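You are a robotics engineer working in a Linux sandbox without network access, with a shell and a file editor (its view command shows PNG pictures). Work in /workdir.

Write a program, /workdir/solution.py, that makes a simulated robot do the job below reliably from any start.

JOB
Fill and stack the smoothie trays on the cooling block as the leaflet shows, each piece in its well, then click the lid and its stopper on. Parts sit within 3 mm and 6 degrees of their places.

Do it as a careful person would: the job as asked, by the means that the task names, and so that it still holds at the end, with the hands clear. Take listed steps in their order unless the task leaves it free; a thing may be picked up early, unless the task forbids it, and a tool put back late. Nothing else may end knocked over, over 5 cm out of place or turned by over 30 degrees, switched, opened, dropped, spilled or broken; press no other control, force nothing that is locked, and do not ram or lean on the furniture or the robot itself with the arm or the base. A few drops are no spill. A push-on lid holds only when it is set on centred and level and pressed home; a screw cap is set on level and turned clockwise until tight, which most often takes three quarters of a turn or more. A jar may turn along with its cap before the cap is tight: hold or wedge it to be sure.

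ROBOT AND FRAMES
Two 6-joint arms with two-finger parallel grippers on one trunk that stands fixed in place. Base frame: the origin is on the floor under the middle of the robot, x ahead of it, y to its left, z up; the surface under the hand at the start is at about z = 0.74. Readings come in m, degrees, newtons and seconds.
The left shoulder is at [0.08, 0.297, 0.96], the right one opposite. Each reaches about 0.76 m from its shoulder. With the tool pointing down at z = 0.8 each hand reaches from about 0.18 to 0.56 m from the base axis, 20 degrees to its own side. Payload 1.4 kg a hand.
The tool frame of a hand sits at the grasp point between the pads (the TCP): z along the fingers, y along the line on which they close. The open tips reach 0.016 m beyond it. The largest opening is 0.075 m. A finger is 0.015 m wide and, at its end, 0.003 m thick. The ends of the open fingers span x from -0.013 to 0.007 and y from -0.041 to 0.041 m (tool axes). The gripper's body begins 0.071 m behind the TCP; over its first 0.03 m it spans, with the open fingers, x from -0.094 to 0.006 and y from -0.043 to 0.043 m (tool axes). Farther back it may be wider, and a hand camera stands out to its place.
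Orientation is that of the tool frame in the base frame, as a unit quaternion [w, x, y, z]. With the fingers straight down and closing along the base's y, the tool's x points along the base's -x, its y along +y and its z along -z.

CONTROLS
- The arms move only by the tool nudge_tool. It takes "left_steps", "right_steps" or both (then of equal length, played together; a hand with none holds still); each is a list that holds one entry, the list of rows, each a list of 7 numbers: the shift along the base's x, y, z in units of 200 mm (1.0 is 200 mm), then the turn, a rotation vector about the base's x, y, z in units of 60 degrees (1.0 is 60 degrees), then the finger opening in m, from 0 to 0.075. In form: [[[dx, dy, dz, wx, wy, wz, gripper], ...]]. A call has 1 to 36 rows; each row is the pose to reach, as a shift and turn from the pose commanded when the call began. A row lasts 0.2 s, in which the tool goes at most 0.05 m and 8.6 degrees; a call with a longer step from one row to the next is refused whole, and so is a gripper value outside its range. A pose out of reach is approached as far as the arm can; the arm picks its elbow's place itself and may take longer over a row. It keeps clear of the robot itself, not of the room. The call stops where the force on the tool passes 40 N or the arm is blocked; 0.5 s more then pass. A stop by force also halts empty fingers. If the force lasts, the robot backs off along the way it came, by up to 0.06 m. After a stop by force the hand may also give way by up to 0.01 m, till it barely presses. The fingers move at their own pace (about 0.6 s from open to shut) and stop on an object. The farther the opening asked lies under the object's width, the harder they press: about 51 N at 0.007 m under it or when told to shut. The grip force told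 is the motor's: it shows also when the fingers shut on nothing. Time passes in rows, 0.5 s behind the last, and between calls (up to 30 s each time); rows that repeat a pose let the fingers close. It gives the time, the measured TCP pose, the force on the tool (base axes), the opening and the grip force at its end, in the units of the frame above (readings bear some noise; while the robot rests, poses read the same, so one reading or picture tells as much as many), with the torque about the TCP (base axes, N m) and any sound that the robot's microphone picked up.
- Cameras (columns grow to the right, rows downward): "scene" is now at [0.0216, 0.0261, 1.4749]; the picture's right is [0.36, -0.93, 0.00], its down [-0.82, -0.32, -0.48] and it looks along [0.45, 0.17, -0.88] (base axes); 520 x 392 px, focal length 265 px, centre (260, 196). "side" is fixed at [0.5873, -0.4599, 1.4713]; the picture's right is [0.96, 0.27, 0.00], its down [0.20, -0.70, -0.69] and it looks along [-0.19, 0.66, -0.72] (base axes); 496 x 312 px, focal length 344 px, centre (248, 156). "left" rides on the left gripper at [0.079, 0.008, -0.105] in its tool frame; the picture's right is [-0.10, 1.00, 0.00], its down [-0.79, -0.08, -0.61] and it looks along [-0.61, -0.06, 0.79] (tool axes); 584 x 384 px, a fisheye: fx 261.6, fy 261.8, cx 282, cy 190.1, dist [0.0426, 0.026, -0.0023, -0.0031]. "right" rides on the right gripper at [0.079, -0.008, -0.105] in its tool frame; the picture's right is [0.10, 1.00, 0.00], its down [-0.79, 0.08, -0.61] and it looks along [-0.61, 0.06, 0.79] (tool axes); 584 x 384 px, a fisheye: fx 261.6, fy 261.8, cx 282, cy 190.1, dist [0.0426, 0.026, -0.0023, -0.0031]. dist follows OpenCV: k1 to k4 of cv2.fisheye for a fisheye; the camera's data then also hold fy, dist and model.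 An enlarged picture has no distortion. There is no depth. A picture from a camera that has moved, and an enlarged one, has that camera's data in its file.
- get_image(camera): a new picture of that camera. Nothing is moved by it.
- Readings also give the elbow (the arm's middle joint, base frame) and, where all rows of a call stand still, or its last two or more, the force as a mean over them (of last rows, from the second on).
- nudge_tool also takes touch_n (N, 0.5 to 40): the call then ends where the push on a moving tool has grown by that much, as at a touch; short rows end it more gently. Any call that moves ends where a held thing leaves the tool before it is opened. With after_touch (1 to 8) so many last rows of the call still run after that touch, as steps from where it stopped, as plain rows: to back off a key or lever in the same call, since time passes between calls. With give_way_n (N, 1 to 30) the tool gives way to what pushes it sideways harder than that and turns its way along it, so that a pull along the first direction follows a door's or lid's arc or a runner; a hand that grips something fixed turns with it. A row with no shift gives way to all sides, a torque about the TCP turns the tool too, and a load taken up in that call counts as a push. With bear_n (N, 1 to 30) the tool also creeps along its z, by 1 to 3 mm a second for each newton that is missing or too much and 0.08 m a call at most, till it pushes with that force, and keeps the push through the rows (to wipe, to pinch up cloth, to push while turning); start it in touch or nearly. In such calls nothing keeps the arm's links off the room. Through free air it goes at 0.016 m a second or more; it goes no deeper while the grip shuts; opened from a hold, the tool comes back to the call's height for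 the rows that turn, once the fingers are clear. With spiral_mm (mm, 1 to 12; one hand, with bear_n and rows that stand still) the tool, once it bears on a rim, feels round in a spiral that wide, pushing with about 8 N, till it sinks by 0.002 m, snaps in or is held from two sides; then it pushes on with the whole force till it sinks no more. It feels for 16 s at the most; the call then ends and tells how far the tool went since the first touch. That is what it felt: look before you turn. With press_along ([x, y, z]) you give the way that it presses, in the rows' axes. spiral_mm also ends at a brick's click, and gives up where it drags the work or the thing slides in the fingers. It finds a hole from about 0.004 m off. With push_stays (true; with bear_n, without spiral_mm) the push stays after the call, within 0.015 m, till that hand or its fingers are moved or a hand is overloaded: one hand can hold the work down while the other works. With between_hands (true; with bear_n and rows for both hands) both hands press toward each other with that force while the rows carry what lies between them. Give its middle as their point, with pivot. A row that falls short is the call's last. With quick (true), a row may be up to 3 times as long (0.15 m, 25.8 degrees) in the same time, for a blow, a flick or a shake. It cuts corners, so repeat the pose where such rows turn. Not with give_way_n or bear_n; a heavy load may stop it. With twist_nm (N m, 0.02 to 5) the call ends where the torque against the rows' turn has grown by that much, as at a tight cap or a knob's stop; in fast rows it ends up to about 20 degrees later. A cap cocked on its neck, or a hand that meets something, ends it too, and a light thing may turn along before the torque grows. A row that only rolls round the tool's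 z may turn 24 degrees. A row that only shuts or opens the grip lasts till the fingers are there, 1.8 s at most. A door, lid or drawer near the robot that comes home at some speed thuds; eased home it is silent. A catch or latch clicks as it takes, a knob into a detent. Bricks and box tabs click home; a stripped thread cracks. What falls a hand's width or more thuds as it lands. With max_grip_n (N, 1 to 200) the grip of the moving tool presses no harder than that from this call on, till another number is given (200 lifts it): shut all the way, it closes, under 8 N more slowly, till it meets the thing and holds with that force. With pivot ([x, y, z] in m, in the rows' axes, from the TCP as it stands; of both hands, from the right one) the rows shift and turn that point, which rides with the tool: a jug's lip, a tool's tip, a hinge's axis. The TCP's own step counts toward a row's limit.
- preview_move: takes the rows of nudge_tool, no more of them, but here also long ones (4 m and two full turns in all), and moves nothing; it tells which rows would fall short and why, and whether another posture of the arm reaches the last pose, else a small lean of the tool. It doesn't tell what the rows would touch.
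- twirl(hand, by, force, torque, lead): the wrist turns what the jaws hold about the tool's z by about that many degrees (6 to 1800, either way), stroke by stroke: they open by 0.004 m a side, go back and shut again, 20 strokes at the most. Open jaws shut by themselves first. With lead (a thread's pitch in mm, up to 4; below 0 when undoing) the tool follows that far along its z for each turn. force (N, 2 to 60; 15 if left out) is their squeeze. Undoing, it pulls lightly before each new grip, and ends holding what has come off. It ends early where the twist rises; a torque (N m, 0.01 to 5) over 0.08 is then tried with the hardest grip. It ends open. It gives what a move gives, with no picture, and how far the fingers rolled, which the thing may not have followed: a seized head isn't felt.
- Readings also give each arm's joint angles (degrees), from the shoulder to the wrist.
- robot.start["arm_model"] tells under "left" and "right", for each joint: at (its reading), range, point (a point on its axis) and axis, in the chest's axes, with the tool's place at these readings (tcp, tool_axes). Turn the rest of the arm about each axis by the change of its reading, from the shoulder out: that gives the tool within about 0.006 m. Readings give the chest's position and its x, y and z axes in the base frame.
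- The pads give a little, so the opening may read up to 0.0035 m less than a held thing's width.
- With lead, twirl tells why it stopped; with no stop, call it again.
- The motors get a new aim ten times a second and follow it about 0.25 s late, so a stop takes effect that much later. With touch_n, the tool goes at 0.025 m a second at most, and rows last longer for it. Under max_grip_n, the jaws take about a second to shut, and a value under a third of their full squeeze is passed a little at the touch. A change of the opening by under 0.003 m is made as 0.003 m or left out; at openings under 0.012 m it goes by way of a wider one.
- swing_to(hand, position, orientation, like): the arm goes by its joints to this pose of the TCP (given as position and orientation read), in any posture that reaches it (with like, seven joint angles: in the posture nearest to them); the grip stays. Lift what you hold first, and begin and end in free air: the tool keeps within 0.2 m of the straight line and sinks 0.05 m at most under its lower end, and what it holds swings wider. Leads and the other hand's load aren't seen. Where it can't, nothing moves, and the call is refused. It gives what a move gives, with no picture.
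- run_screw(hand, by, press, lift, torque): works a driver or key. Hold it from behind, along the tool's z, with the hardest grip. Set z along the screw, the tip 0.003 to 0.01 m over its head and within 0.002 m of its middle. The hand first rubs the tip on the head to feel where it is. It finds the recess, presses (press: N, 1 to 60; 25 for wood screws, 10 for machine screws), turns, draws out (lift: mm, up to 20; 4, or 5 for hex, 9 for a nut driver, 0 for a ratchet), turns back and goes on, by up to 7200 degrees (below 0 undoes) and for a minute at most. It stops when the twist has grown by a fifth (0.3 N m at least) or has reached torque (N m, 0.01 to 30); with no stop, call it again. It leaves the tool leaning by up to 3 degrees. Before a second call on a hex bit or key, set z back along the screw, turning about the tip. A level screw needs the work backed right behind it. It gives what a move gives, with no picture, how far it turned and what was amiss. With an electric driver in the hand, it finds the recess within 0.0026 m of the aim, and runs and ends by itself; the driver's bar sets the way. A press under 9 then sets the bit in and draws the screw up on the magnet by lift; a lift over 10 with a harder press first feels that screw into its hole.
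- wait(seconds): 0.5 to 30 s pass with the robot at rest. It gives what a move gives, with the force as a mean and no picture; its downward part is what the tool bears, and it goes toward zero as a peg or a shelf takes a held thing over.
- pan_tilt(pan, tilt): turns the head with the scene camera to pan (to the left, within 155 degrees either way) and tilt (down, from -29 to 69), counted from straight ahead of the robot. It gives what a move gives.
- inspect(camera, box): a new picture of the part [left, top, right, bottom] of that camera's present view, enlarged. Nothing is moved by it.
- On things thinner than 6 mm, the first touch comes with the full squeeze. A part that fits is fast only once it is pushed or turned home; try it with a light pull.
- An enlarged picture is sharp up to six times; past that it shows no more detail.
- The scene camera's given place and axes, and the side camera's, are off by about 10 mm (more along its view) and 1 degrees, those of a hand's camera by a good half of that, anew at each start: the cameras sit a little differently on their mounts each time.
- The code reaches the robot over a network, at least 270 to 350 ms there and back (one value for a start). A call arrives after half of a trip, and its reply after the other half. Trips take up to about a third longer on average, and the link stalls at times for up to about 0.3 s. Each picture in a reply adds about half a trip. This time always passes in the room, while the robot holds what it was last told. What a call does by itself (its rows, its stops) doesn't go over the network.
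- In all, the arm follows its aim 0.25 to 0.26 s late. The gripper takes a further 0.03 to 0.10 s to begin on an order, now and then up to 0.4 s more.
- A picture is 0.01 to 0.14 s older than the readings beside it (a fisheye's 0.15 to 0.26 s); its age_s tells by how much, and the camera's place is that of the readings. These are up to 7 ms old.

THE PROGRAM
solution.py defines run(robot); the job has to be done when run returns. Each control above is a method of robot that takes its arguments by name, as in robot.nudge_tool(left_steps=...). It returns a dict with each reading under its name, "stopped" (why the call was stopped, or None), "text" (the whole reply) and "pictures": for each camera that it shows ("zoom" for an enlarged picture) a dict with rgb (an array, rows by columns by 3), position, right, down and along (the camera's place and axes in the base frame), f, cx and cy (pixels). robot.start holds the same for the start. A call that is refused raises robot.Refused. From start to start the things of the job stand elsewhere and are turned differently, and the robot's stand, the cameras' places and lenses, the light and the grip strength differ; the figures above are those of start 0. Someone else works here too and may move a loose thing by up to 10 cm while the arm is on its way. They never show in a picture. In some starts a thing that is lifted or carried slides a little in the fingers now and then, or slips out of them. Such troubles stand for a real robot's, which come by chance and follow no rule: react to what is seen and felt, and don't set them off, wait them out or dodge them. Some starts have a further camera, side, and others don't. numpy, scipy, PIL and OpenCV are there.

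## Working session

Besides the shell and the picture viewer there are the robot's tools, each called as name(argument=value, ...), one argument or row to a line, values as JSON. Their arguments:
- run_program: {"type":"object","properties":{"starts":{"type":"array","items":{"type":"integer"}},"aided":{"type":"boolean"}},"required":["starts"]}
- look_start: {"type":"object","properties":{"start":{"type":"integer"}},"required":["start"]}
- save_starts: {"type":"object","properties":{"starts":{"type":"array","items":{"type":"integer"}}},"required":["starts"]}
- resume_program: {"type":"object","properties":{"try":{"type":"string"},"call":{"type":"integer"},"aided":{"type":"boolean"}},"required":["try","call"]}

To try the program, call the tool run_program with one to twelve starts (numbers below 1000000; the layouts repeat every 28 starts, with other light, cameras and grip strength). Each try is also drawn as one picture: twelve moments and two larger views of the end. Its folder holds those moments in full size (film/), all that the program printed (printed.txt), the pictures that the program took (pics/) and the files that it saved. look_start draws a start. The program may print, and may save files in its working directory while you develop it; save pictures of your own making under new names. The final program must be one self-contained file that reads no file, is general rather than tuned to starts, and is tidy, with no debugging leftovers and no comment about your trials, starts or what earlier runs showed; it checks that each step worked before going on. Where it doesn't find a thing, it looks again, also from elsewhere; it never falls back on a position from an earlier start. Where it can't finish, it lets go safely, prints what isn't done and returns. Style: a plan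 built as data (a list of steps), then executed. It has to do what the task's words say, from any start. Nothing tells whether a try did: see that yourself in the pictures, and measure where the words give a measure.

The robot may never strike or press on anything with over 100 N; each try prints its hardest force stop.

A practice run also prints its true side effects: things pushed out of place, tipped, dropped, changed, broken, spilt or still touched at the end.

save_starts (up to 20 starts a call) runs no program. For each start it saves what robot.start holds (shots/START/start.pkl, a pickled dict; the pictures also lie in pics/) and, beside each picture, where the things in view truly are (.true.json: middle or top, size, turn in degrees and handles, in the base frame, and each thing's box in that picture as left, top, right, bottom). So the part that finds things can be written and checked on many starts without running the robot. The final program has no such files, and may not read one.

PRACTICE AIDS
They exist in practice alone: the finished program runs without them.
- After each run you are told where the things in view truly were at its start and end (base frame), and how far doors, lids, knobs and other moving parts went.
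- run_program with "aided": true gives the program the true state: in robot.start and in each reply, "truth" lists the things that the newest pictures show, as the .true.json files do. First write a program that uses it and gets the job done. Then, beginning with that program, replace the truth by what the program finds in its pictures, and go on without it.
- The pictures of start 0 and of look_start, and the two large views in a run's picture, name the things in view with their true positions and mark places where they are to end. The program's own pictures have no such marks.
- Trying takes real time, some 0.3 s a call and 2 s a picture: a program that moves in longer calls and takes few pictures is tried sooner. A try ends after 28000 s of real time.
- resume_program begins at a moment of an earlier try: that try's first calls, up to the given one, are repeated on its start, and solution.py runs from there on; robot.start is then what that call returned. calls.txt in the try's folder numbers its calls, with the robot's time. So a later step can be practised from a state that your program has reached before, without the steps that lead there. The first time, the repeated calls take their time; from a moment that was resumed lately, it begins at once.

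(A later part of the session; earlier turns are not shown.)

```bash
cd /workdir; cat src/a_base.py src/b_parts.py src/e_arm.py
```

```text
"""Fill and stack the smoothie trays on the cooling block, then click the lid and its stopper on.

The head camera finds the parts by fitting their shapes to picture edges. Each arm is calibrated
against those parts with its hand camera, and every grasp and placement is aimed and checked by sight.
Poses are 4x4 matrices; lengths are in metres and angles in radians unless a name says otherwise.
"""
from collections import Counter, namedtuple
from contextlib import suppress
from dataclasses import dataclass, field
from itertools import product

import cv2
import numpy as np
from numpy.linalg import inv, norm
from scipy import ndimage
from scipy.optimize import least_squares
from scipy.spatial.transform import Rotation

DEG = np.pi / 180
X, Y, Z = np.eye(3)


class Setback(Exception):
    """A step did not work out; it may be tried again after a fresh look."""


# ---------------------------------------------------------------- geometry

def rotation(vectors):
    vectors = np.array(vectors, float)
    return Rotation.from_rotvec(vectors.reshape(-1, 3)).as_matrix().reshape(*vectors.shape, 3)


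def rotvec(matrix):
    return Rotation.from_matrix(matrix[..., :3, :3]).as_rotvec()


def frame(position=(0, 0, 0), axes=np.eye(3)):
    pose = np.zeros((*np.broadcast_shapes(np.shape(position)[:-1], np.shape(axes)[:-2]), 4, 4))
    pose[..., :3, :3], pose[..., :3, 3], pose[..., 3, 3] = axes, position, 1
    return pose


def turn(axis, angle):
    return frame(axes=rotation(np.multiply.outer(angle, axis)))


def moved(pose, shift=(0, 0, 0), spin=(0, 0, 0)):
    """The pose shifted, and turned about its own origin, in the outer frame's axes."""
    return frame(pose[..., :3, 3] + shift, rotation(spin) @ pose[..., :3, :3])


def difference(target, pose):
    """The shift and spin that take pose to target."""
    return target[..., :3, 3] - pose[..., :3, 3], rotvec(target @ inv(pose))


def transform(pose, points):
    shift = pose[:3, 3] if pose.ndim == 2 else pose[..., None, :3, 3]
    return np.asarray(points) @ np.swapaxes(pose[..., :3, :3], -1, -2) + shift


def tilt_of(pose):
    return np.arccos(np.clip(np.abs(pose[..., 2, 2]), 0, 1))


def yaw_of(pose):
    return np.arctan2(pose[1, 0], pose[0, 0])


def level(position, yaw=0.0):
    return frame(position, rotation(Z * yaw))


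def unit(vectors):
    return vectors / np.maximum(norm(vectors, axis=-1, keepdims=True), 1e-12)


def circle(radius, z, centre=(0, 0), count=24):
    """Points and outward normals of a level circle."""
    angles = np.arange(count) * 2 * np.pi / count
    normals = np.c_[np.cos(angles), np.sin(angles), np.zeros(count)]
    return normals * radius + [*centre, z], normals


def rectangle(half, corner, z, centre=(0, 0), spacing=0.005):
    """Points and outward normals of the straight sides of a level rectangle with rounded corners."""
    points, normals = [], []
    for normal in (X, Y, -X, -Y):
        along = np.cross(Z, normal)
        length = np.abs(along[:2]) @ half - corner
        for step in np.linspace(-length, length, int(2 * length / spacing) + 1):
            points.append(normal * (np.abs(normal[:2]) @ half) + along * step + [*centre, z])
            normals.append(normal)
    return np.array(points), np.array(normals)


def lathe(profile, count=24):
    return np.vstack([circle(radius, z, count=count)[0] for radius, z in profile])


def box(low, high):
    return np.array(list(product(*zip(low, high))), float)


def tiles(low, high, size=0.04):
    """A box cut into smaller ones, side by side."""
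    xs, ys = (np.linspace(low[k], high[k], int((high[k] - low[k]) / size) + 2) for k in (0, 1))
    return [box((xs[i], ys[j], low[2]), (xs[i + 1], ys[j + 1], high[2]))
            for i, j in product(range(len(xs) - 1), range(len(ys) - 1))]

# ---------------------------------------------------------------- the parts

TABLE_Z = 0.74
BOARD_Z = TABLE_Z + 0.010
RIM_HALF = np.array([0.090, 0.0625])
WALL = 0.003
BLOCK_HEIGHT = 0.030
TRAY_HEIGHT = 0.036
TRAY_PITCH = 0.031
WELL_RIDGE_Z, WELL_FLOOR_Z = -0.0253, -0.0286
WELLS = {"middle": (0, 0), "round 1": (-0.052, 0.027), "round 2": (0.052, -0.027),
         "long 1": (0.050, 0.029), "long 2": (-0.050, -0.029)}
LID_HEIGHT = 0.007
KNOB_RADIUS, KNOB_HEIGHT, HOLE_RADIUS = 0.019, 0.014, 0.0062

# Each material lies along a streak in (log R/G, log G/B), counted from the table's colour: end, end, width.
COLOURS = {
    "grey": ((-0.01, 0.01), (0.08, -0.06), 0.05),
    "wood": ((0.16, 0.22), (0.29, 0.48), 0.035),
    "banana": ((0.08, 0.17), (0.14, 0.42), 0.04),
    "nut": ((0.27, 0.22), (0.42, 0.41), 0.04),
    "apricot": ((0.56, 0.48), (0.68, 1.08), 0.08),
    "date": ((0.22, 0.0), (0.46, 0.12), 0.055),
    "pink": ((0.30, -0.13), (0.75, -0.24), 0.08),
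    "yellow": ((0.22, 0.72), (0.33, 1.85), 0.08),
    "green": ((-0.20, 0.20), (-0.67, 0.66), 0.09),
    "blue": ((-0.20, -0.33), (-0.80, -0.62), 0.12),
}


@dataclass(eq=False)
class Shape:
    """A part's look: convex solids seen by their outline, and level edges that are bright on their inner side."""
    colour: str
    radius: float
    solids: list = field(default_factory=list)
    edges: list = field(default_factory=list)
    roughness: float = 0.00018

    @property
    def middle(self):
        corners = np.vstack(self.solids)
        return (corners.min(0) + corners.max(0)) / 2


def inward(edge):
    return edge[0], -edge[1]


def rim_edges():
    return [rectangle(RIM_HALF, 0.008, 0), inward(rectangle(RIM_HALF - WALL, 0.006, 0))]


def well_edges():
    edges = []
    for name, centre in WELLS.items():
        if name.startswith("long"):
            edges += [rectangle((0.0240, 0.0140), 0.006, WELL_RIDGE_Z, centre, 0.007),
                      inward(rectangle((0.0218, 0.0118), 0.004, WELL_RIDGE_Z, centre, 0.007))]
        else:
            edges += [circle(0.0194, WELL_RIDGE_Z, centre, 16), inward(circle(0.0172, WELL_RIDGE_Z, centre, 16))]
    return edges


def mirrored(profile):
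    return profile + [(radius, -z) for radius, z in profile if z]


OBLONG = np.array([(x, size * side * y, size * z) for side in (1, -1)
                   for size, x in mirrored([(1, 0), (0.96, 0.006), (0.82, 0.0146), (0.39, 0.020)])
                   for y, z in mirrored([(0.010, 0.0005), (0.0072, 0.0055), (0.003, 0.008)])])
SHAPES = {
    "block": Shape("blue", 0.11, edges=rim_edges()),
    "yellow tray": Shape("yellow", 0.11, edges=rim_edges() + well_edges()),
    "green tray": Shape("green", 0.11, edges=rim_edges() + well_edges()),
    "pink tray": Shape("pink", 0.11, edges=rim_edges() + well_edges()),
    "lid": Shape("grey", 0.11, edges=[rectangle(RIM_HALF, 0.008, 0, spacing=0.003), circle(KNOB_RADIUS, KNOB_HEIGHT - 0.001),
                                      inward(circle(HOLE_RADIUS, KNOB_HEIGHT - 0.0008))]),
    "banana": Shape("banana", 0.018, [lathe(mirrored([(0.0149, 0.0077), (0.0132, 0.010)]))],
                    [circle(0.0148, 0.0077, count=40), circle(0.0132, 0.010, count=60)], 0.0004),
    "apricot": Shape("apricot", 0.017, [lathe(mirrored([(0.015, 0.001), (0.0143, 0.0038), (0.0108, 0.008)]))], [], 0.0003),
    "date": Shape("date", 0.021, [OBLONG * [1, 0.955, 1]], [], 0.0003),
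    "nut": Shape("nut", 0.021, [OBLONG * 1.005], [], 0.0003),
    "stopper": Shape("blue", 0.016, [lathe([(0.011, 0), (0.011, 0.00325), (0.00725, 0.0053)]),
                                     lathe([(0.00725, 0.003), (0.0069, 0.0153), (0.0061, 0.016)]),
                                     lathe([(0.0046, -0.0053), (0.0059, -0.0041), (0.0059, 0.001)])]),
}
KNOB_RINGS = [circle(radius, z, count=60) for radius, z in ((KNOB_RADIUS, -KNOB_HEIGHT), (KNOB_RADIUS, -0.0014), (0.0176, 0), (0.0073, 0))]
KNOB = Shape("grey", KNOB_RADIUS, edges=KNOB_RINGS + [inward(ring) for ring in KNOB_RINGS], roughness=0.00012)
TRAYS = ("yellow tray", "green tray", "pink tray")
PIECES = ("banana", "apricot", "date", "nut")
SMALL = (*PIECES, "stopper")
LONG = ("date", "nut")
ROUND = ("banana", "apricot", "stopper")
TOPPLED = 48 * DEG
TOPPLED_REST = {"banana": [79], "apricot": [75], "date": [64], "nut": [64], "stopper": [40, 109]}


def tray_body(height, floor_z):
    (long, short), body = RIM_HALF, tiles((*-RIM_HALF, -height), (*RIM_HALF, floor_z))
    walls = tiles((-long, short - WALL, floor_z), (long, short, 0)) + tiles((long - WALL, -short, floor_z), (long, short, 0))
    return body + walls + [wall * [-1, -1, 1] for wall in walls]


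# The room that each part takes up, as convex solids.
BODIES = {
    **{kind: SHAPES[kind].solids for kind in PIECES},
    "stopper": SHAPES["stopper"].solids + [lathe([(0.005, -0.0063), (0.006, 0)])],
    **{kind: tray_body(TRAY_HEIGHT, WELL_FLOOR_Z) for kind in TRAYS},
    "block": tray_body(BLOCK_HEIGHT, -0.0055),
    "lid": tiles((*-RIM_HALF, -LID_HEIGHT), (*RIM_HALF, 0)) + [lathe([(KNOB_RADIUS, 0), (KNOB_RADIUS, KNOB_HEIGHT)])],
    "holder": [lathe([(0.011, -0.004), (0.011, 0.004)])],
}

# Cross-sections of a finger in the tool frame: z, least x, greatest x, inner and outer face beyond the pad.
FINGER = np.array([(0.016, -0.0054, 0.0060, 0.0, 0.00275), (-0.0118, -0.0298, 0.0065, 0.00016, 0.0074),
                   (-0.044, -0.058, 0.0070, 0.00036, 0.0204), (-0.058, -0.092, 0.0070, 0.0004, 0.027)])
TIPS = np.array([0, 0, 0.016])
WIDEST = 0.075
PALM = box((-0.094, -0.047, -0.087), (0.007, 0.047, -0.054))
HAND_CAMERA = lathe([(0.0, -0.092), (0.021, -0.098), (0.026, -0.115)], 8) + 0.079 * X


def finger_solids(gap, sections=FINGER):
    rings = [[(x, gap / 2 + y, z) for x in (low, high) for y in faces] for z, low, high, *faces in sections]
    return [np.vstack(pair) * [1, side, 1] for pair in zip(rings, rings[1:]) for side in (1, -1)]


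# ---------------------------------------------------------------- the surroundings

BOARD_HALF = np.array([0.164, 0.144])
TRAY_BOARD_HALF, TRAY_BOARD_OFFSET = np.array([0.166, 0.187]), (-0.006, 0.568, 0)
BOARD_TO_TABLE_EDGE = 0.040
TABLE_FRONT = np.array(list(product(np.arange(0.3, 0.55, 0.01), np.arange(-0.45, 0.8, 0.01), [TABLE_Z])))
USUAL_TOP = {"block": TABLE_Z + BLOCK_HEIGHT, "lid": BOARD_Z + LID_HEIGHT, **dict.fromkeys(TRAYS, BOARD_Z + TRAY_HEIGHT)}
FLOOR_Z = {"block": -0.0055, **dict.fromkeys(TRAYS, WELL_FLOOR_Z), "lid": 0.0}
RISE = {"block": 0.0, **dict.fromkeys(TRAYS, TRAY_PITCH), "lid": 0.004}
FOOT = {**dict.fromkeys(TRAYS, 0.005), "lid": 0.003, "stopper": 0.0053}
HEAD_POSES = [(18, 58), (-25, 55), (50, 55)]

# The plate that carries the arms, and the leaflet that leans back behind the board (from the board's middle).
PLATE_EDGE, PLATE_TOP = 0.16, 0.87
PLATE = box((-0.2, -0.42, TABLE_Z), (PLATE_EDGE, 0.42, PLATE_TOP))
LEAFLET = [box((0.185 + 0.54 * z, 0.05, z), (0.2 + 0.54 * z, 0.49, z + 0.02)) for z in np.arange(0, 0.3, 0.02)]

# ---------------------------------------------------------------- cameras and arms

NO_GRIP, LIGHT_GRIP, UNLIMITED = 0.35, 1.4, 200
LEAST_STROKE = 0.003


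class Camera:
    """Takes enlarged pictures of given places."""

    def __init__(self, robot, name):
        self.robot, self.name, self.lens = robot, name, robot.start["pictures"][name]
        self.fisheye, self.cast = self.lens.get("model") == "fisheye", np.array([-0.055, 0.04])

    def pixels(self, local):
        lens, off_axis = self.lens, norm(local[:, :2], axis=1, keepdims=True) + 1e-9
        angle = np.arctan2(off_axis, local[:, 2:]).clip(0, 1.4)
        if self.fisheye:
            radius = angle * (1 + sum(k * angle ** (2 * n + 2) for n, k in enumerate(lens["dist"])))
        else:
            radius = np.tan(angle)
        return local[:, :2] / off_axis * radius * lens["f"] + [lens["cx"], lens["cy"]]

    def enlarge(self, pose, window):
        return View(self.robot.inspect(camera=self.name, box=[int(v) for v in window])["pictures"]["zoom"], pose, self.cast)

    def look(self, pose, points):
        """A picture that shows some points; of a fisheye's field only the middle enlarges well."""
        size = np.array(self.lens["rgb"].shape[1::-1])
        span = np.minimum(size, size.min() - 8) if self.fisheye else size
        low, high = (size - span) / 2, (size + span) / 2
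        pixels = self.pixels(transform(inv(pose), points)).clip(low, high)
        half = np.clip((np.ptp(pixels, axis=0) / span).max(), size[0] / span[0] / 6, 1) * span / 2
        middle = np.clip((pixels.min(0) + pixels.max(0)) / 2, low + half, high - half)
        return self.enlarge(pose, [*(middle - half), *(middle + half)])


class Arm:
    """One arm: moves in joint space against the joints' friction, and knows where its hand and camera are."""

    DROOP = np.array([0, -0.18, -0.12, 0, 0, 0]) * DEG
    BACKLASH = np.array([0.18, 0.09, 0, 0, 0.08, 0.05]) * DEG
    STIFFNESS = np.array([80, 80, 80, 10, 10, 10])
    PARKED = {"left": np.array([110, 5, 100, 75, 0, 0]) * DEG, "right": np.array([-100, 5, 100, 75, 0, 0]) * DEG}

    def __init__(self, robot, side):
        self.robot, self.side, self.camera = robot, side, Camera(robot, side)
        self.links, self.clicked = np.zeros(6), False
        self.read(robot.start)
        self.aim, self.anchored, self.opening, self.shut_from = self.motors, False, WIDEST, None
        self.calibration = Calibration(ARM_BASES[side], inv(self.reading) @ camera_pose(self.camera.lens))

    def read(self, reply):
        w, *xyz = reply[f"{self.side}_orientation"]
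        self.reading = frame(reply[f"{self.side}_position"], Rotation.from_quat([*xyz, w]).as_matrix())
        angles = self.angles = list(reply[f"{self.side}_joint angles"])
        mirror = 1 if self.side == "left" else -1
        self.motors = np.array([-mirror * angles[0], angles[1], angles[3], angles[4],
                                mirror * (angles[5] - 90), -mirror * angles[6]]) * DEG
        self.links = np.clip(self.links, self.motors - self.BACKLASH, self.motors + self.BACKLASH)
        self.gap, self.grip_force = reply[f"{self.side}_finger_gap"], reply[f"{self.side}_finger_force"]
        self.clicked |= any(sound in str(reply.get("heard")) for sound in ("snap", "click"))
        return reply

    @staticmethod
    def friction(joints):
        """How far each joint's aim has to lead it; the shoulder's share grows with its load."""
        load = np.sin(joints[..., SHOULDER, None]).clip(0) * (np.arange(6) == SHOULDER)
        return (np.array([0.34, 0.75, 0.80, 0.73, 0.72, 0.69]) + 1.0 * load) * DEG

    @property
    def tool(self):
        return self.calibration.tool(self.links)

    def look(self, points):
        view = self.camera.look(self.calibration.camera(self.links), points)
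        fingers = view.cover(finger_solids(self.gap) + [PALM], self.tool)
        view.hidden = ndimage.binary_dilation(fingers, iterations=int(0.0008 * view.scale(self.tool[:3, 3])) + 2)
        return view

    def find_mount(self):
        """Find where the camera sits on the hand from the outline of the fingers."""
        view = self.camera.enlarge(self.calibration.mount, (182, 90, 382, 290))
        fingers = Shape("dark", 0.05, finger_solids(self.gap, FINGER[:3]), roughness=0.00025)
        starts = frame(np.vstack([0 * X, 0.008 * np.eye(3), -0.008 * np.eye(3)]))
        found = max((fit([view], fingers, start, freedom(0.008, 0.6, 0.6), 0.016) for start in starts), key=support_of)
        self.calibration.mount = inv(found.pose) @ self.calibration.mount

    def anchor(self):
        """Command the present pose outright, so that the commanded pose is known again."""
        pose = frame(ARM_BASES[self.side]) @ forward(self.motors)
        x, y, z, w = Rotation.from_matrix(pose[:3, :3]).as_quat().tolist()
        reply = self.robot.swing_to(hand=self.side, position=pose[:3, 3].tolist(), orientation=[w, x, y, z], like=self.angles)
        self.aim, self.anchored = self.motors, not reply["stopped"]
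        self.read(reply)

    def back_off(self):
        """After a stop, lift the hand off whatever it met and anchor it anew."""
        homeward = unit((ARM_BASES[self.side] - self.reading[:3, 3]) * [1, 1, 0])
        for shift in (0.025 * Z, 0.025 * (Z + homeward), 0.025 * (Z - homeward)):
            if not self.anchored:
                self.nudge(np.outer([0.3, 0.7, 1, 1], shift), np.zeros((4, 3)))
                with suppress(self.robot.Refused):
                    self.anchor()

    def nudge(self, shifts, spins, **options):
        rows = np.c_[np.divide(shifts, 0.2), np.divide(spins, 60 * DEG), [self.opening] * len(shifts)]
        return self.read(self.robot.nudge_tool(**{f"{self.side}_steps": [rows.tolist()]}, **options))

    def send(self, aims, hold=4, **options):
        """Command a run of joint aims, split into rows of allowed length, and let the arm come to rest."""
        rows = [self.aim]
        for aim in np.clip(aims, LOWEST - SPARE, HIGHEST + SPARE):
            shift, spin = difference(forward(aim), forward(rows[-1]))
            rows += list(np.linspace(rows[-1], aim, int(max(norm(shift) / 0.048, norm(spin) / (8.3 * DEG))) + 2)[1:])
        rows = np.array(rows[1:] + rows[-1:] * hold)
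        for first in range(0, len(rows), 36):
            batch = rows[first:first + 36]
            reply = self.nudge(*difference(forward(batch), forward(self.aim)), **options)
            self.aim = batch[-1]
            if reply["stopped"] or "out of reach" in reply["text"]:
                self.anchored = False
                raise Setback(f"the {self.side} arm did not get there: {reply['stopped'] or 'out of reach'}")
        return reply

    def rest(self, hold=1, **options):
        """Aim every joint at where it stands, so that it neither pushes nor creeps."""
        return self.send([self.motors + self.DROOP if self.anchored else self.aim], hold, **options)

    def follow(self, path, **options):
        """Run through joint waypoints, each joint led by its friction and the slower wrist joints a row ahead."""
        path = np.vstack([self.motors, path])
        ahead = np.vstack([path[1:], path[-1]])
        heading = ahead - np.vstack([path[0], path[:-1]])
        aims = np.hstack([path[:, :WRIST], ahead[:, WRIST:]])
        lead = self.friction(path) * np.tanh(heading / (0.03 * DEG))
        lead[:2, SHOULDER] *= 1.3
        return self.send(aims + self.DROOP + lead, **options)

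    def without_shoulder(self, joints, target, point, radius=0.02):
        """Joint angles that bring a point of the tool to its target while the jerky shoulder stays, if it can."""
        joints, free = joints.copy(), np.arange(6) != SHOULDER
        for _ in range(3):
            poses = self.calibration.tool(joints + 1e-5 * np.eye(7, 6, -1))
            errors = np.hstack(difference(poses @ frame(point), target @ frame(point))) * [1, 1, 1, 0.025, 0.025, radius]
            joints[free] -= np.linalg.lstsq((errors[1:] - errors[0])[free].T / 1e-5, errors[0], rcond=None)[0]
        if (joints != joints.clip(LOWEST - SPARE, HIGHEST + SPARE))[[ELBOW, WRIST]].any():
            joints = self.calibration.joints(target)
        return joints.clip(LOWEST - SPARE + DEG, HIGHEST + SPARE - DEG)

    def settle(self, target, point, tolerance, rounds, radius=0.02):
        """Creep, joint by joint, until a point of the tool is within tolerance of its target. Returns the miss."""
        lead = self.friction(self.motors)
        for attempt in range(rounds + 1):
            wanted = self.without_shoulder(self.links, target, point, radius)
            poses = self.calibration.tool(np.vstack([self.links + np.diag(wanted - self.links), wanted]))
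            errors = np.hstack(difference(poses @ frame(point), self.tool @ frame(point)))
            *misses, miss = norm(errors * [1, 1, 0.6, 0.02, 0.02, radius], axis=1)
            if miss < tolerance or attempt == rounds:
                return miss
            way = np.sign(wanted - self.links) * (np.array(misses) >= min(0.55 * tolerance, max(misses)))
            goal = np.where(way, wanted + way * self.BACKLASH, self.motors)
            shares = np.linspace(0, 1, int(miss / 0.0015) + 2)[1:, None]
            shares = np.where(np.arange(6) < WRIST, shares, np.minimum(shares + shares[0], 1))
            self.send(self.motors + shares * (goal - self.motors) + way * lead + self.DROOP)
            lead = np.clip(lead + 0.35 * way * (goal - self.motors), 0, 3 * self.friction(goal))

    def glide(self, path, pace, **options):
        """Follow a fine path at the given metres per row, starting and ending gently."""
        path = np.vstack([self.motors, path])
        shifts, spins = difference(forward(path[1:]), forward(path[:-1]))
        rows = np.r_[0, np.cumsum(np.maximum(norm(shifts, axis=1) / pace, norm(spins, axis=1) / (7 * DEG)) + 1e-9)]
        count = int(rows[-1] + 2.5)
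        speeds = np.minimum(np.minimum(np.arange(count), np.arange(count)[::-1]) * 0.4 + 0.3, 1)
        marks = np.cumsum(speeds) / speeds.sum() * rows[-1]
        return self.follow(np.transpose([np.interp(marks, rows, angles) for angles in path.T]), **options)

    def rise(self, height):
        """Lift the fingertips straight up by a little."""
        self.glide([self.without_shoulder(self.motors, moved(self.tool, height * Z), TIPS)], 0.004, hold=1)

    def poise(self, target, point, height):
        """Go to a height over the target, with the shoulder already where the target needs it."""
        joints = self.without_shoulder(self.calibration.joints(target), moved(target, height * Z), point)
        self.glide([joints], 0.007)

    def drift(self, point, depth):
        """How far a point of the tool goes sideways as the shoulder alone lets it down by some depth."""
        way = transform(forward(self.motors + 1e-5 * np.eye(6)[SHOULDER]), point) - transform(forward(self.motors), point)
        return way * [1, 1, 0] * depth / -way[2]

    def dip(self):
        """Sink by about a centimetre on the shoulder's arc, which keeps the hand's aim better than a straight path."""
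        start = self.motors + self.DROOP + self.friction(self.motors) * np.eye(6)[SHOULDER]
        self.send(np.linspace(start, start + 2 * DEG * np.eye(6)[SHOULDER], 7), hold=2)

    def push(self, joints, point, force):
        """Aim past some joint angles by as much as the soft joints yield to a force through a point of the tool."""
        places = (forward(joints + 1e-5 * np.eye(7, 6, -1)) @ frame(point))[:, :3, 3]
        torques = (places[1:] - places[0]) / 1e-5 @ force
        self.send(np.linspace(self.aim, joints + self.DROOP + torques / self.STIFFNESS, 6)[1:], hold=3)

    def press(self, target, point):
        """Push straight down at the target, harder and harder, till something clicks; then ease off."""
        joints = self.calibration.joints(target)
        for force in (8, 14, 20, 26, 32, 37):
            if not self.clicked:
                self.push(joints, point, -force * Z)
        self.push(joints, point, 0 * Z)

    def set_fingers(self, opening, force=UNLIMITED):
        self.opening = opening
        self.send([self.aim], hold=2 if opening else 9, max_grip_n=force)

    def open(self, opening):
        self.opening, self.shut_from = opening, None
        self.rest(hold=3, max_grip_n=UNLIMITED)

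    def shut(self, force, width):
        """Shut the fingers with some force or, without one, as gently as soft food of that width needs."""
        self.shut_from = self.opening
        self.rest()
        if force:
            self.set_fingers(0.0, force)
        else:
            self.pinch(width - 0.001)

    def pinch(self, gap):
        """Close to a gap by the fingers' least stroke, and to ever smaller ones till they press.

        Less than that stroke is asked for, so that no way is left over which would set off another, crushing one.
        """
        for attempt in range(8):
            if attempt:
                self.set_fingers(gap + LEAST_STROKE + 0.005)
            self.set_fingers(gap + LEAST_STROKE)
            start = self.gap
            for share in (0.67, 0.8, 0.93):
                if start - self.gap < 0.001:
                    self.set_fingers(start - share * LEAST_STROKE)
            if self.grip_force > LIGHT_GRIP:
                break
            gap -= 0.0006 if self.grip_force > NO_GRIP else 0.001
```

```bash
cd /workdir; cat src/h_skills.py
```

```text
# ---------------------------------------------------------------- handling

CLEARANCE, HOVER, LET_GO = 0.045, 0.04, 0.0025
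SEEKING = np.vstack([0 * X, 0 * X, around(0, 0.0015)[[0, 6, 3, 9]], 0 * X, around(0, 0.0028)[[0, 6, 2, 8, 4, 10]]])
TIPPING, INSET, EASING = 0.006, 0.004, 0.0015
CORNERS = np.array(list(product((1, -1), (1, -1), [0])))
PLAY = {**dict.fromkeys(PIECES, np.array([0.0015, 0.0007, 0.0006, 4 * DEG, 6 * DEG, 6 * DEG])),
        "stopper": np.array([0.003, 0.0007, 0.003, 3 * DEG, 14 * DEG, 6 * DEG]),
        **dict.fromkeys((*TRAYS, "lid"), freedom(0.006, 4, 4))}
TOURS = {"left": [("pink tray", 20), ("yellow tray", 70), ("green tray", -70), ("lid", -40), ("lid", 60)],
         "right": [("lid", -70), ("lid", 0), ("lid", 70)]}
SIGHTING_ERROR = np.diag(freedom(0.0008, 0.2, 0.2) ** 2)


class Worker:
    """The two arms and the head, and what they can do together."""

    def __init__(self, robot):
        self.robot = robot
        self.arms = [Arm(robot, side) for side in ARM_BASES]
        self.room = Room(robot)
        self.ready, self.held, self.step, self.clicked = False, None, None, set()
        self.start_afresh()

    def start_afresh(self):
        """Forget what was learnt from the tries at the last step."""
        self.tried, self.felt_thin, self.misses, self.correction = [], [], 0, np.zeros(3)

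    def get_ready(self):
        """Calibrate the cameras and the arms; an arm once more if a part that it went by was moved meanwhile."""
        for arm in self.arms:
            arm.anchor()
            arm.glide(np.linspace(arm.motors, arm.PARKED[arm.side], 20), 0.042)
            arm.find_mount()
        self.room.survey_flats()
        self.room.level_camera()
        self.survey()
        for arm in self.arms:
            for _ in range(3):
                marks = self.room.all(*dict(TOURS[arm.side]))
                self.calibrate(arm)
                self.survey()
                if all(any(apart(mark.kind, mark.pose, now.pose) < 0.003 for now in self.room.all(mark.kind)) for mark in marks):
                    break
        self.ready = True

    def survey(self):
        """Clear the head's view and look over the table, or with a full hand only at the stack."""
        if self.held:
            self.stand_by()
            self.room.follow_stack()
        else:
            for arm in self.arms:
                self.park(arm)
            self.room.survey_flats(self.clicked)
            self.room.survey_small()

    def travel(self, arm, goal, terrain, load=(), **options):
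        """Go to some joint angles: straight up, well over all that is in the way (a moving arm sags), and straight down."""
        points = np.vstack([hand_points(arm.gap), hand_points(max(arm.opening, arm.gap)), *load])
        line = np.linspace(arm.motors, goal, int(np.abs(goal - arm.motors).max() / DEG) + 2)
        lift = np.zeros(len(line))
        for _ in range(3):
            lift += (terrain.lift_needed(arm.calibration.tool(raised(line, lift)), points) + CLEARANCE).clip(0)
            lift = np.minimum(np.maximum.accumulate(lift), np.maximum.accumulate(lift[::-1])[::-1])
        lift = ndimage.uniform_filter1d(ndimage.maximum_filter1d(lift, 17), 15, mode="nearest")
        path = [raised(line[0], np.linspace(0, lift[0], 8)), raised(line, lift), raised(goal, np.linspace(lift[-1], 0, 8))]
        climb = [0.011 if load else 0.018] * 8
        arm.glide(np.vstack(path), np.r_[climb, [0.04] * len(line), climb], **options)

    def hover(self, arm, pose, load=()):
        """With the other arm out of the way, go to just over a tool pose and anchor the arm for the fine moves that follow."""
        self.park(next(other for other in self.arms if other is not arm))
        self.travel(arm, raised(arm.calibration.joints(pose), HOVER), Terrain(self.room), load)
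        if joint_margin(arm.motors) > 0:
            with suppress(self.robot.Refused):
                arm.anchor()

    def park(self, arm):
        if np.abs(arm.motors - arm.PARKED[arm.side]).max() > 15 * DEG:
            self.travel(arm, arm.PARKED[arm.side], Terrain(self.room), hold=1)

    def vantage(self, arm, place, roll):
        """Joint angles from which the hand camera sees a place well, with the wrist rolled about so."""
        offset = place - ARM_BASES[arm.side]
        azimuth, distance = np.arctan2(offset[1], offset[0]), norm(offset[:2])
        lean, back, rolls = np.array(list(product(np.arange(0, 55, 5) * DEG, np.arange(0, 0.35, 0.02), (roll, roll / 2)))).T
        poses = level(place, azimuth) @ frame(np.outer(-back, X) + 0.095 * Z) @ turn(Y, np.pi - lean) @ turn(Z, rolls)
        joints = arm.calibration.joints(poses)
        seen = (inv(poses @ arm.calibration.mount) @ [*place, 1])[:, :3]
        off_axis = np.arccos(unit(seen) @ unit(np.array([0, -0.25, 1])))
        return joints[np.argmin(5 * norm(seen, axis=1) + 2 * off_axis ** 2 + 0.3 * lean + 0.3 * np.abs(rolls - roll)
                                + 100 * (joint_margin(joints) < 2 * DEG))]

    def calibrate(self, arm):
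        """Learn an arm's errors by looking from several sides at parts that the head has measured."""
        arm.calibration = Calibration(ARM_BASES[arm.side], arm.calibration.mount)
        terrain, cast_known = Terrain(self.room), False
        for kind, roll in TOURS[arm.side]:
            for thing in self.room.all(kind):
                self.travel(arm, self.vantage(arm, thing.place, roll * DEG), terrain)
                view = arm.look(around(thing.place, 0.14))
                if not cast_known:
                    view.cast = arm.camera.cast = cast_like(view, self.room.overview)
                    cast_known = True
                found = Fit(thing.pose, 0, None)
                for shift in (0 * X, *around(0, 0.025)[::2]):
                    if found.support < 0.55:
                        again = fit([view], SHAPES[kind], moved(thing.pose, shift), freedom(0.02, 5, 5), 0.025)
                        found = max(found, again, key=support_of)
                if found.support > 0.4:
                    arm.calibration.learn(arm.links, inv(view.pose) @ found.pose, thing.pose, SIGHTING_ERROR + 9 * found.covariance)

    def stand_by(self):
        """Take the held thing to the side of the stack."""
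        grasp, arm = self.held, self.held.arm
        aside = self.room.top.place - ARM_BASES[arm.side]
        joints = np.array([0, 33, 85, 62, 0, 0]) * DEG
        joints[AZIMUTH] = np.arctan2(aside[1], aside[0]) + (42 if arm.side == "left" else -42) * DEG
        joints[ROLL] = arm.motors[ROLL]
        terrain, points = Terrain(self.room), np.vstack([hand_points(arm.gap), grasp.load])
        lift = terrain.lift_needed(arm.calibration.tool(joints), points) + 0.025
        self.travel(arm, raised(joints, max(lift, 0)), terrain, [grasp.load])

    def sight(self, arm, thing, other_views=()):
        """A resting thing's pose as the arm's own camera sees it."""
        room, shape = self.room, SHAPES[thing.kind]
        view = arm.look(around(thing.place, shape.radius + 0.024))
        if thing.kind in SMALL:
            shift = room.spotted(room.without_walls(view, thing.place), thing)
            thing.pose = thing.pose if shift is None else moved(thing.pose, shift)
            may_lie_flat = thing.kind not in LONG or all(norm(thing.place - place) > 0.018 for place in self.felt_thin)
            found = resting_pose([view, *other_views], thing, room.floors(thing.place), may_lie_flat)
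            if found.support < (0.55 if shift is None else 0.35):
                room.phantoms.append((thing.kind, thing.place))
                raise Setback(f"the {thing.kind} is no longer where it was")
        else:
            found = fit([view], shape, thing.pose, freedom(0.004, 0.7, 1), 0.008)
            if found.support < (0.22 if thing is room.top else 0.35):
                raise Setback(f"the {thing.kind} does not look as it did")
        return room.top_up(found.pose) if thing.kind in PIECES else found.pose

    def check_hold(self):
        """Measure with the hand camera how the held thing lies in the fingers. Returns the view."""
        grasp, arm, kind = self.held, self.held.arm, self.held.thing.kind
        place = transform(arm.tool, grasp.point)
        view = arm.look(around(place, SHAPES[kind].radius + 0.015))
        if kind in PIECES:
            self.room.without_walls(view, place)
        eye, view.pose = view.pose, inv(arm.tool) @ view.pose
        found = fit([view], SHAPES[kind], inv(grasp.hold), PLAY[kind], 0.006 if kind in SMALL else 0.012)
        if found.support < 0.3:
            grasp.onward = None
            raise Setback(f"the {kind} is not in the hand as it should be")
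        grasp.hold, view.pose = inv(found.pose), eye
        return view

    def watch_hold(self):
        """Measure with the head where the held tray or lid is, which also takes up what the arm is off by."""
        self.check_hold()
        grasp, thing = self.held, self.held.thing
        expected = grasp.arm.tool @ inv(grasp.hold)
        view = self.room.look(around(expected[:3, 3] - 0.015 * Z, 0.125))
        found = fit([view], SHAPES[thing.kind], expected, freedom(0.003, 1, 1.5, KNOWN_HEIGHT if thing.kind == "lid" else 0.002), 0.008)
        if found.support > 0.25:
            grasp.hold = inv(found.pose) @ grasp.arm.tool
        return view, grasp.arm.tool @ inv(grasp.hold)

    def choose(self, things, seat):
        """The handiest grasp on any of some things."""
        grasps = []
        for thing in sorted(things, key=lambda thing: norm(thing.place - self.room.top.place)):
            terrain, tries = Terrain(self.room, thing), sum(norm(pose[:3, 3] - thing.place) < 0.03 for pose in self.tried)
            for arm in self.arms:
                grasps.append(best_grasp(arm, terrain, thing, seat, self.tried))
                grasps[-1].cost += 2 * tries
                if grasps[-1].cost < 2.5:
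                    return grasps[-1]
        best = min(grasps, key=lambda grasp: grasp.cost)
        if np.isinf(best.cost):
            raise Setback(f"no {best.thing.kind} is within reach")
        return best

    def choose_roughly(self, things, seat):
        """A first grasp on things seen from afar, which may lie higher than they seem to."""
        for _ in range(3):
            with suppress(Setback):
                return self.choose(things, seat)
            for thing in things:
                thing.pose = moved(thing.pose, 0.006 * unit(self.room.eye[:3, 3] - thing.place))
        return self.choose(things, seat)

    def approach(self, grasp, seat):
        """Hover over a thing and look at it again from close by, till the grasp planned from there holds good."""
        room, thing, failed = self.room, grasp.thing, self.tried
        head_views = [room.without_walls(room.look(around(thing.place, 0.03)), thing.place)] if thing.kind in SMALL else []
        head_views = [view for view in head_views if room.spotted(view, thing) is not None]
        for attempt in range(4):
            arm, planned, grasp.arm.opening = grasp.arm, grasp, grasp.opening
            self.tried = [*failed, planned.pose]
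            self.hover(arm, planned.pose)
            thing.pose = self.sight(arm, thing, head_views)
            grasp = best_grasp(arm, Terrain(self.room, thing), thing, seat, failed, planned.pose, 1 + 2 * attempt)
            shift, spin = difference(grasp.pose, planned.pose)
            if grasp.cost > planned.cost + 10:
                grasp = self.choose([thing], seat)
            elif norm(shift) < 0.012 and norm(spin) < (20 + 5 * attempt) * DEG:
                return grasp
        raise Setback(f"no steady grasp was found for the {thing.kind}")

    def grip_fault(self, grasp):
        """What the shut fingers' gap and force show to be amiss. A long piece on its side looks flat, but is thinner."""
        arm, thing = grasp.arm, grasp.thing
        if thing.kind == "stopper" and arm.gap > 0.016:
            grasp.width, grasp.onward = FLANGE_WIDTH, None
        if abs(arm.gap + 0.0015 - grasp.width) > (0.0022 if thing.kind in TRAYS else 0.005) or arm.grip_force < 2 * NO_GRIP:
            return f"the fingers did not close on the {thing.kind}"
        if thing.kind in LONG and tilt_of(thing.pose) < 10 * DEG and arm.gap < 0.0178 < grasp.width:
            self.felt_thin.append(thing.place)
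            return f"the {thing.kind} lies on its side"
        return None

    def pick(self, grasp, seat):
        grasp = self.approach(grasp, seat)
        arm, thing, grip = grasp.arm, grasp.thing, GRIPS[grasp.thing.kind]
        arm.opening = grasp.opening
        arm.poise(grasp.pose, grip.point, 0.019)
        arm.settle(moved(grasp.pose, 0.017 * Z), grip.point, 0.0025, rounds=3)
        if arm.settle(grasp.pose, grip.point, 0.001, rounds=3) > 0.004:
            arm.rise(0.02)
            raise Setback(f"the fingers did not get round the {thing.kind}")
        arm.settle(grasp.pose, grip.point, 0.001, rounds=2)
        arm.shut(grip.force, max(grasp.width + 0.002 * (tilt_of(thing.pose) > 15 * DEG), grip.width))
        if fault := self.grip_fault(grasp):
            arm.open(grasp.opening)
            arm.rise(0.02)
            raise Setback(fault)
        grasp.hold = grasp.hold @ frame((transform(inv(grasp.pose) @ arm.tool, grip.point) - grip.point) * [1, 0, 1])
        self.held, self.felt_thin, arm.clicked = grasp, [], False
        self.room.things.remove(thing)
        arm.rise(0.02)
        if thing.kind not in SMALL:
            self.draw_clear()
        self.check_hold()

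    def draw_clear(self):
        """Draw the held tray or lid away from the stack, if it is so close beside it that it could be caught on the way up."""
        grasp, arm = self.held, self.held.arm
        shifts = np.vstack([0 * X, *(around(0, reach) for reach in (0.012, 0.025, 0.04))])
        joints = shifted(arm.motors, shifts)
        poses = arm.calibration.tool(joints)
        load = transform(inv(self.room.top.pose) @ poses, grasp.load)
        gaps = np.where(load[..., 2] < 0, (np.abs(load[..., :2]) - RIM_HALF).max(-1), np.inf).min(-1)
        costs = Terrain(self.room).crowding(poses, np.vstack([hand_points(arm.gap), grasp.load])) + 5 * norm(shifts, axis=1)
        best = np.argmin(costs + 40 * (0.02 - gaps).clip(0) + 2 * norm(difference(poses, arm.tool)[1], axis=1))
        if gaps[0] < min(0.02, gaps[best]) and not self.room.on_stack(grasp.thing):
            grasp.pose, grasp.thing.pose = moved(grasp.pose, shifts[best]), moved(grasp.thing.pose, shifts[best])
            arm.glide(np.linspace(arm.motors, joints[best], 4), 0.005)

    def handiest(self, goals, costs=0):
        """The best of some goal poses for the held thing, unless it has shifted so in the fingers that none will do."""
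        grasp = self.held
        poses = moved(goals @ grasp.hold, LET_GO * (grasp.thing.kind in PIECES) * Z)
        costs = costs + pose_costs(grasp.arm, Terrain(self.room), poses, grasp.opening)
        if not costs.min() < (grasp.onward or np.inf) + 7:
            grasp.onward = None
            raise Setback(f"the {grasp.thing.kind} can't be put down as it is held")
        return goals[costs.argmin()]

    def carry(self, goals, costs=0):
        """Take the held thing to just over the handiest of some goal poses, and return that one."""
        grasp, goal = self.held, self.handiest(goals, costs)
        self.hover(grasp.arm, goal @ grasp.hold, [grasp.load])
        return goal

    def lower(self, goal, height, tolerance, rounds=5, foot=(0, 0, 0)):
        """Creep until the held thing, or a given point of it, is at a height over its goal. Returns the miss."""
        grasp = self.held
        radius = max(SHAPES[grasp.thing.kind].radius, 0.02)
        return grasp.arm.settle(moved(goal @ grasp.hold, height * Z), transform(inv(grasp.hold), foot), tolerance, rounds, radius)

    def release(self):
        grasp, self.held = self.held, None
        self.room.things.append(Thing(grasp.thing.kind, grasp.arm.tool @ inv(grasp.hold)))
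        grasp.arm.open(grasp.opening)
        grasp.arm.rise(0.018)

    def set_down(self):
        """Put the held part where the left arm can take it well."""
        grasp, thing, self.held.onward = self.held, self.held.thing, None
        goal = self.carry(*relay_poses(grasp, self.room))
        self.room.relays.append((goal[:3, 3], np.cross(goal[:3, :3] @ np.cross(thing.pose[2, :3], Z), Z)))
        with suppress(Setback):
            self.check_hold()
        grasp.arm.poise(goal @ grasp.hold, grasp.point, 0.012)
        self.lower(goal, 0.002 * (thing.kind != "stopper"), 0.0015, rounds=3)
        self.release()

    def put_back(self):
        """Let go of the held thing where it was taken."""
        grasp, arm = self.held, self.held.arm
        self.hover(arm, grasp.pose, [grasp.load])
        arm.poise(grasp.pose, TIPS, 0.005)
        self.release()

    def aim(self, seat):
        """A seat's pose as the holding hand's camera sees it."""
        top, arm = self.room.top, self.held.arm
        seen = inv(arm.calibration.camera(arm.links)) @ self.sight(arm, top)
        arm.calibration.learn(arm.links, seen, top.pose, 2 * SIGHTING_ERROR)
        self.check_hold()
        return arm.calibration.camera(arm.links) @ seen @ inv(top.pose) @ seat

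    def fill(self, seat):
        """Lay the held piece into its well, with the fingertips kept just clear of the well's ridge."""
        grasp, arm, miss = self.held, self.held.arm, 0
        for height, tolerance, rounds in ((0.007, 0.002, 2), (LET_GO, 0.0009, 4), (LET_GO, 0.0009, 6)):
            goal = moved(self.aim(seat), self.correction)
            self.handiest(seat[None])
            shift, spin = difference(goal @ grasp.hold, arm.tool)
            if norm(shift) > 0.02 or norm(spin) > 5 * DEG:
                arm.poise(goal @ grasp.hold, grasp.point, 0.013)
            ridge = WELL_RIDGE_Z - WELL_FLOOR_Z - drop_of(grasp.thing.kind, np.eye(4))
            clear = ridge + 0.0025 - transform(grasp.hold, np.vstack(finger_solids(arm.gap)))[:, 2].min()
            miss = self.lower(goal, max(height, clear) + 0.0012 * (miss > 1.5), tolerance, rounds) / tolerance
        if miss > 3:
            raise Setback(f"the {grasp.thing.kind} did not get down into its well")
        self.release()

    def nest(self, seat):
        """Dip a corner of the held tray or lid into the rim below, draw it against that rim's walls and lay it level."""
        grasp, arm, kind, top = self.held, self.held.arm, self.held.thing.kind, self.room.top
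        view, pose = self.watch_hold()
        view.hidden = view.cover([np.vstack(BODIES[kind])], pose)
        below = fit([view], SHAPES[top.kind], top.pose, freedom(0.003, 0.1, 1, 0.0003), 0.004)
        if below.support < 0.2 or norm(difference(below.pose, top.pose)[0]) > 0.005:
            raise Setback(f"the {top.kind} is no longer where it was")
        corner = CORNERS[np.argsort(-CORNERS @ grasp.hold[:3, 3])[self.misses % 2]]
        self.misses += 1
        foot = corner * [*RIM_HALF - WALL, 0] - drop_of(kind, np.eye(4)) * Z
        tipped = seat @ frame(foot, rotation(np.cross(Z, corner * TIPPING / [*2 * RIM_HALF, 1]))) @ frame(-foot)
        outward = seat[:3, :3] @ corner
        arm.poise(tipped @ grasp.hold, transform(inv(grasp.hold), foot), 0.017)
        self.lower(moved(tipped, -INSET * outward), 0.010, 0.002, 3, foot)
        self.watch_hold()
        self.lower(moved(tipped, -INSET * outward), FOOT[kind] - 0.004, 0.001, 4, foot)
        self.lower(tipped, FOOT[kind] - 0.004, 0.001, 1, foot)
        arm.push(arm.motors, transform(inv(grasp.hold), foot), 1.6 * outward)
        shift = (transform(arm.tool @ inv(grasp.hold), foot) - transform(seat, foot)) * [1, 1, 0]
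        target = moved(seat, shift) @ grasp.hold
        arm.push(arm.calibration.joints(target), TIPS, outward - 6 * Z)
        return target, outward

    def stack(self, seat):
        """Nest the held tray, and ease it back from the walls to the middle of the rim below."""
        grasp, arm = self.held, self.held.arm
        target, outward = self.nest(seat)
        arm.push(arm.calibration.joints(target), TIPS, 0 * Z)
        self.lower(moved(arm.tool @ inv(grasp.hold), -EASING * outward), 0.001, 0.0005, 4)
        self.release()

    def click_home(self, target):
        """Press the held part down, and let go of it once it has clicked."""
        grasp, kind = self.held, self.held.thing.kind
        grasp.arm.press(target, grasp.point)
        if not grasp.arm.clicked:
            grasp.arm.rise(0.015)
            raise Setback(f"the {kind} did not click")
        self.clicked.add(kind)
        self.release()

    def close(self, seat):
        self.click_home(self.nest(seat)[0])

    def sight_hole(self, goal):
        """The mouth of the lid's hole, measured in the same close view as the held stopper."""
        view, grasp = self.check_hold(), self.held
        stopper = view.cover(BODIES["stopper"], grasp.arm.tool @ inv(grasp.hold))
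        view.hidden |= ndimage.binary_dilation(stopper, iterations=6)
        return fit([view], KNOB, goal, freedom(0.002, 0.1, 0.01), 0.003).pose

    def plug(self, seat):
        """Put the held stopper's peg into the lid's hole, aiming a little differently after each miss, and press it home."""
        grasp, arm, goal, peg = self.held, self.held.arm, self.aim(seat), FOOT["stopper"]
        for _ in range(4):
            arm.poise(goal @ grasp.hold, grasp.point, peg + 0.010)
            self.lower(goal, peg + 0.004, 0.0015, 3, -peg * Z)
            aside = SEEKING[self.misses % len(SEEKING)] - arm.drift(grasp.point, 0.002)
            self.misses += 1
            goal = self.sight_hole(goal)
            self.lower(moved(goal, aside), peg + 0.002, 0.0004, 8, -peg * Z)
            arm.dip()
            goal = self.sight_hole(goal)
            tip = transform(inv(goal) @ arm.tool @ inv(grasp.hold), -peg * Z)
            if tip[2] < -0.0022 or arm.clicked:
                return self.click_home(goal @ grasp.hold)
            arm.rise(0.012)
        raise Setback("the stopper missed its hole")

    def recover(self):
        """After a setback: get the arms in hand again, and open any fingers that have nothing left to hold."""
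        grasp = self.held
        if grasp and grasp.arm.clicked:
            self.clicked.add(grasp.thing.kind)
            self.held = None
        elif grasp:
            grasp.arm.rest(hold=5)
            if grasp.arm.gap < max(0.3 * grasp.width, grasp.width - 0.008) or grasp.arm.grip_force < NO_GRIP:
                self.held = None
        for arm in self.arms:
            if arm.shut_from and not self.held:
                arm.open(arm.shut_from)
            arm.back_off()

    def leave(self):
        """Put back what is held and take the hands away."""
        for _ in range(3):
            with suppress(Setback, self.robot.Refused):
                self.recover()
                if self.held:
                    self.put_back()
        for arm in self.arms:
            with suppress(Setback, self.robot.Refused):
                self.park(arm)

    def is_done(self, step, was_done):
        room = self.room
        if step.action != "fill":
            return step.part in (room.stacked if step.action == "stack" else self.clicked)
        if step.onto != room.top.kind:
            return step.onto in room.stacked
        return was_done if room.covered else room.sits(step.part, seat_of(step, room.top.pose), 1.2 if was_done else 1.0)

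    def search(self, kind):
        """Look for a missing part with the head turned other ways, then with the hand cameras behind the stack."""
        room, found = self.room, self.room.search(kind)
        for arm, way in product(self.arms, around(0, 0.13)[::3]) if kind in SMALL else ():
            if not found:
                place = (room.top.place + way) * [1, 1, 0] + BOARD_Z * Z
                self.survey()
                self.travel(arm, raised(self.vantage(arm, place, 0), 0.13), Terrain(room))
                seen = room.find_small(arm.look(around(place, 0.15)), expected=True)
                found = [thing for thing in seen if thing.kind == kind and thing.support > SURE and norm(thing.place - place) < 0.16]
        room.things = distinct(found + room.things)
        return [thing for thing in found if thing in room.things]

    def look_into_stack(self):
        """Look behind the top tray's walls, where the head does not see, with a hand camera."""
        room, arm = self.room, self.arms[0]
        for roll in (-90, 90):
            self.travel(arm, self.vantage(arm, room.top.place + 0.02 * Z, roll * DEG), Terrain(room))
            found = distinct(room.find_on_stack(arm.look(around(room.top.place, 0.115)))[1])
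            room.things += [thing for thing in found if all(norm(thing.place - other.place) > 0.019 for other in room.all(*PIECES))]

    def fetch(self, plan, todo):
        """Pick up the part for the next step, but before that any piece that lies astray on the stack."""
        room, top = self.room, self.room.top
        seats = {step: seat_of(step, top.pose) for step in plan if step.onto == top.kind}
        taken = [(step.part, seat[:3, 3]) for step, seat in seats.items() if step.well and step not in todo]

        def loose(kinds, support):
            return [thing for thing in room.all(*kinds) if thing.support > support
                    and not any(kind == thing.kind and norm(thing.place - place) < 0.012 for kind, place in taken)]

        missing = any(len(loose([kind], SURE)) < sum(step.part == kind for step in todo) for kind in PIECES)
        if missing and top.kind in TRAYS and not room.covered:
            self.look_into_stack()
        things = [] if room.covered else list(filter(room.on_stack, loose(PIECES, SURE)))[:1]
        if things:
            self.step = min((step for step in seats if step in todo and step.part == things[0].kind),
                            key=lambda step: norm(seats[step][:3, 3] - things[0].place), default=None)
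            miss = (things[0].place - seats.get(self.step, top.pose)[:3, 3])
            if norm(miss) < 0.005:
                self.correction = (self.correction - miss * [0.4, 0.4, 0]).clip(-0.0015, 0.0015)
        else:
            self.step, kind = todo[0], todo[0].part
            things = (loose([kind], SURE) or self.search(kind) or loose([kind], LIKELY))[:sum(step.part == kind for step in todo)]
            if not things:
                raise Setback(f"no {kind} is in sight")
        self.pick(self.choose_roughly(things, seats.get(self.step)), seats.get(self.step))

    def attempt(self, plan, todo):
        """One try at getting on with the steps that are still to do."""
        if not self.held:
            self.fetch(plan, todo)
            if not self.room.top.support:
                self.survey()
        self.held.tries += 1
        if self.room.askew and self.held.thing.kind not in SMALL:
            self.set_down()
        elif self.held.onward and self.held.tries <= 3:
            seats = turned_copies(self.step.part, seat_of(self.step, self.room.top.pose))
            getattr(self, self.step.action)(self.carry(seats))
        elif self.held.thing.kind in TRAYS:
            self.put_back()
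        else:
            self.set_down()
```

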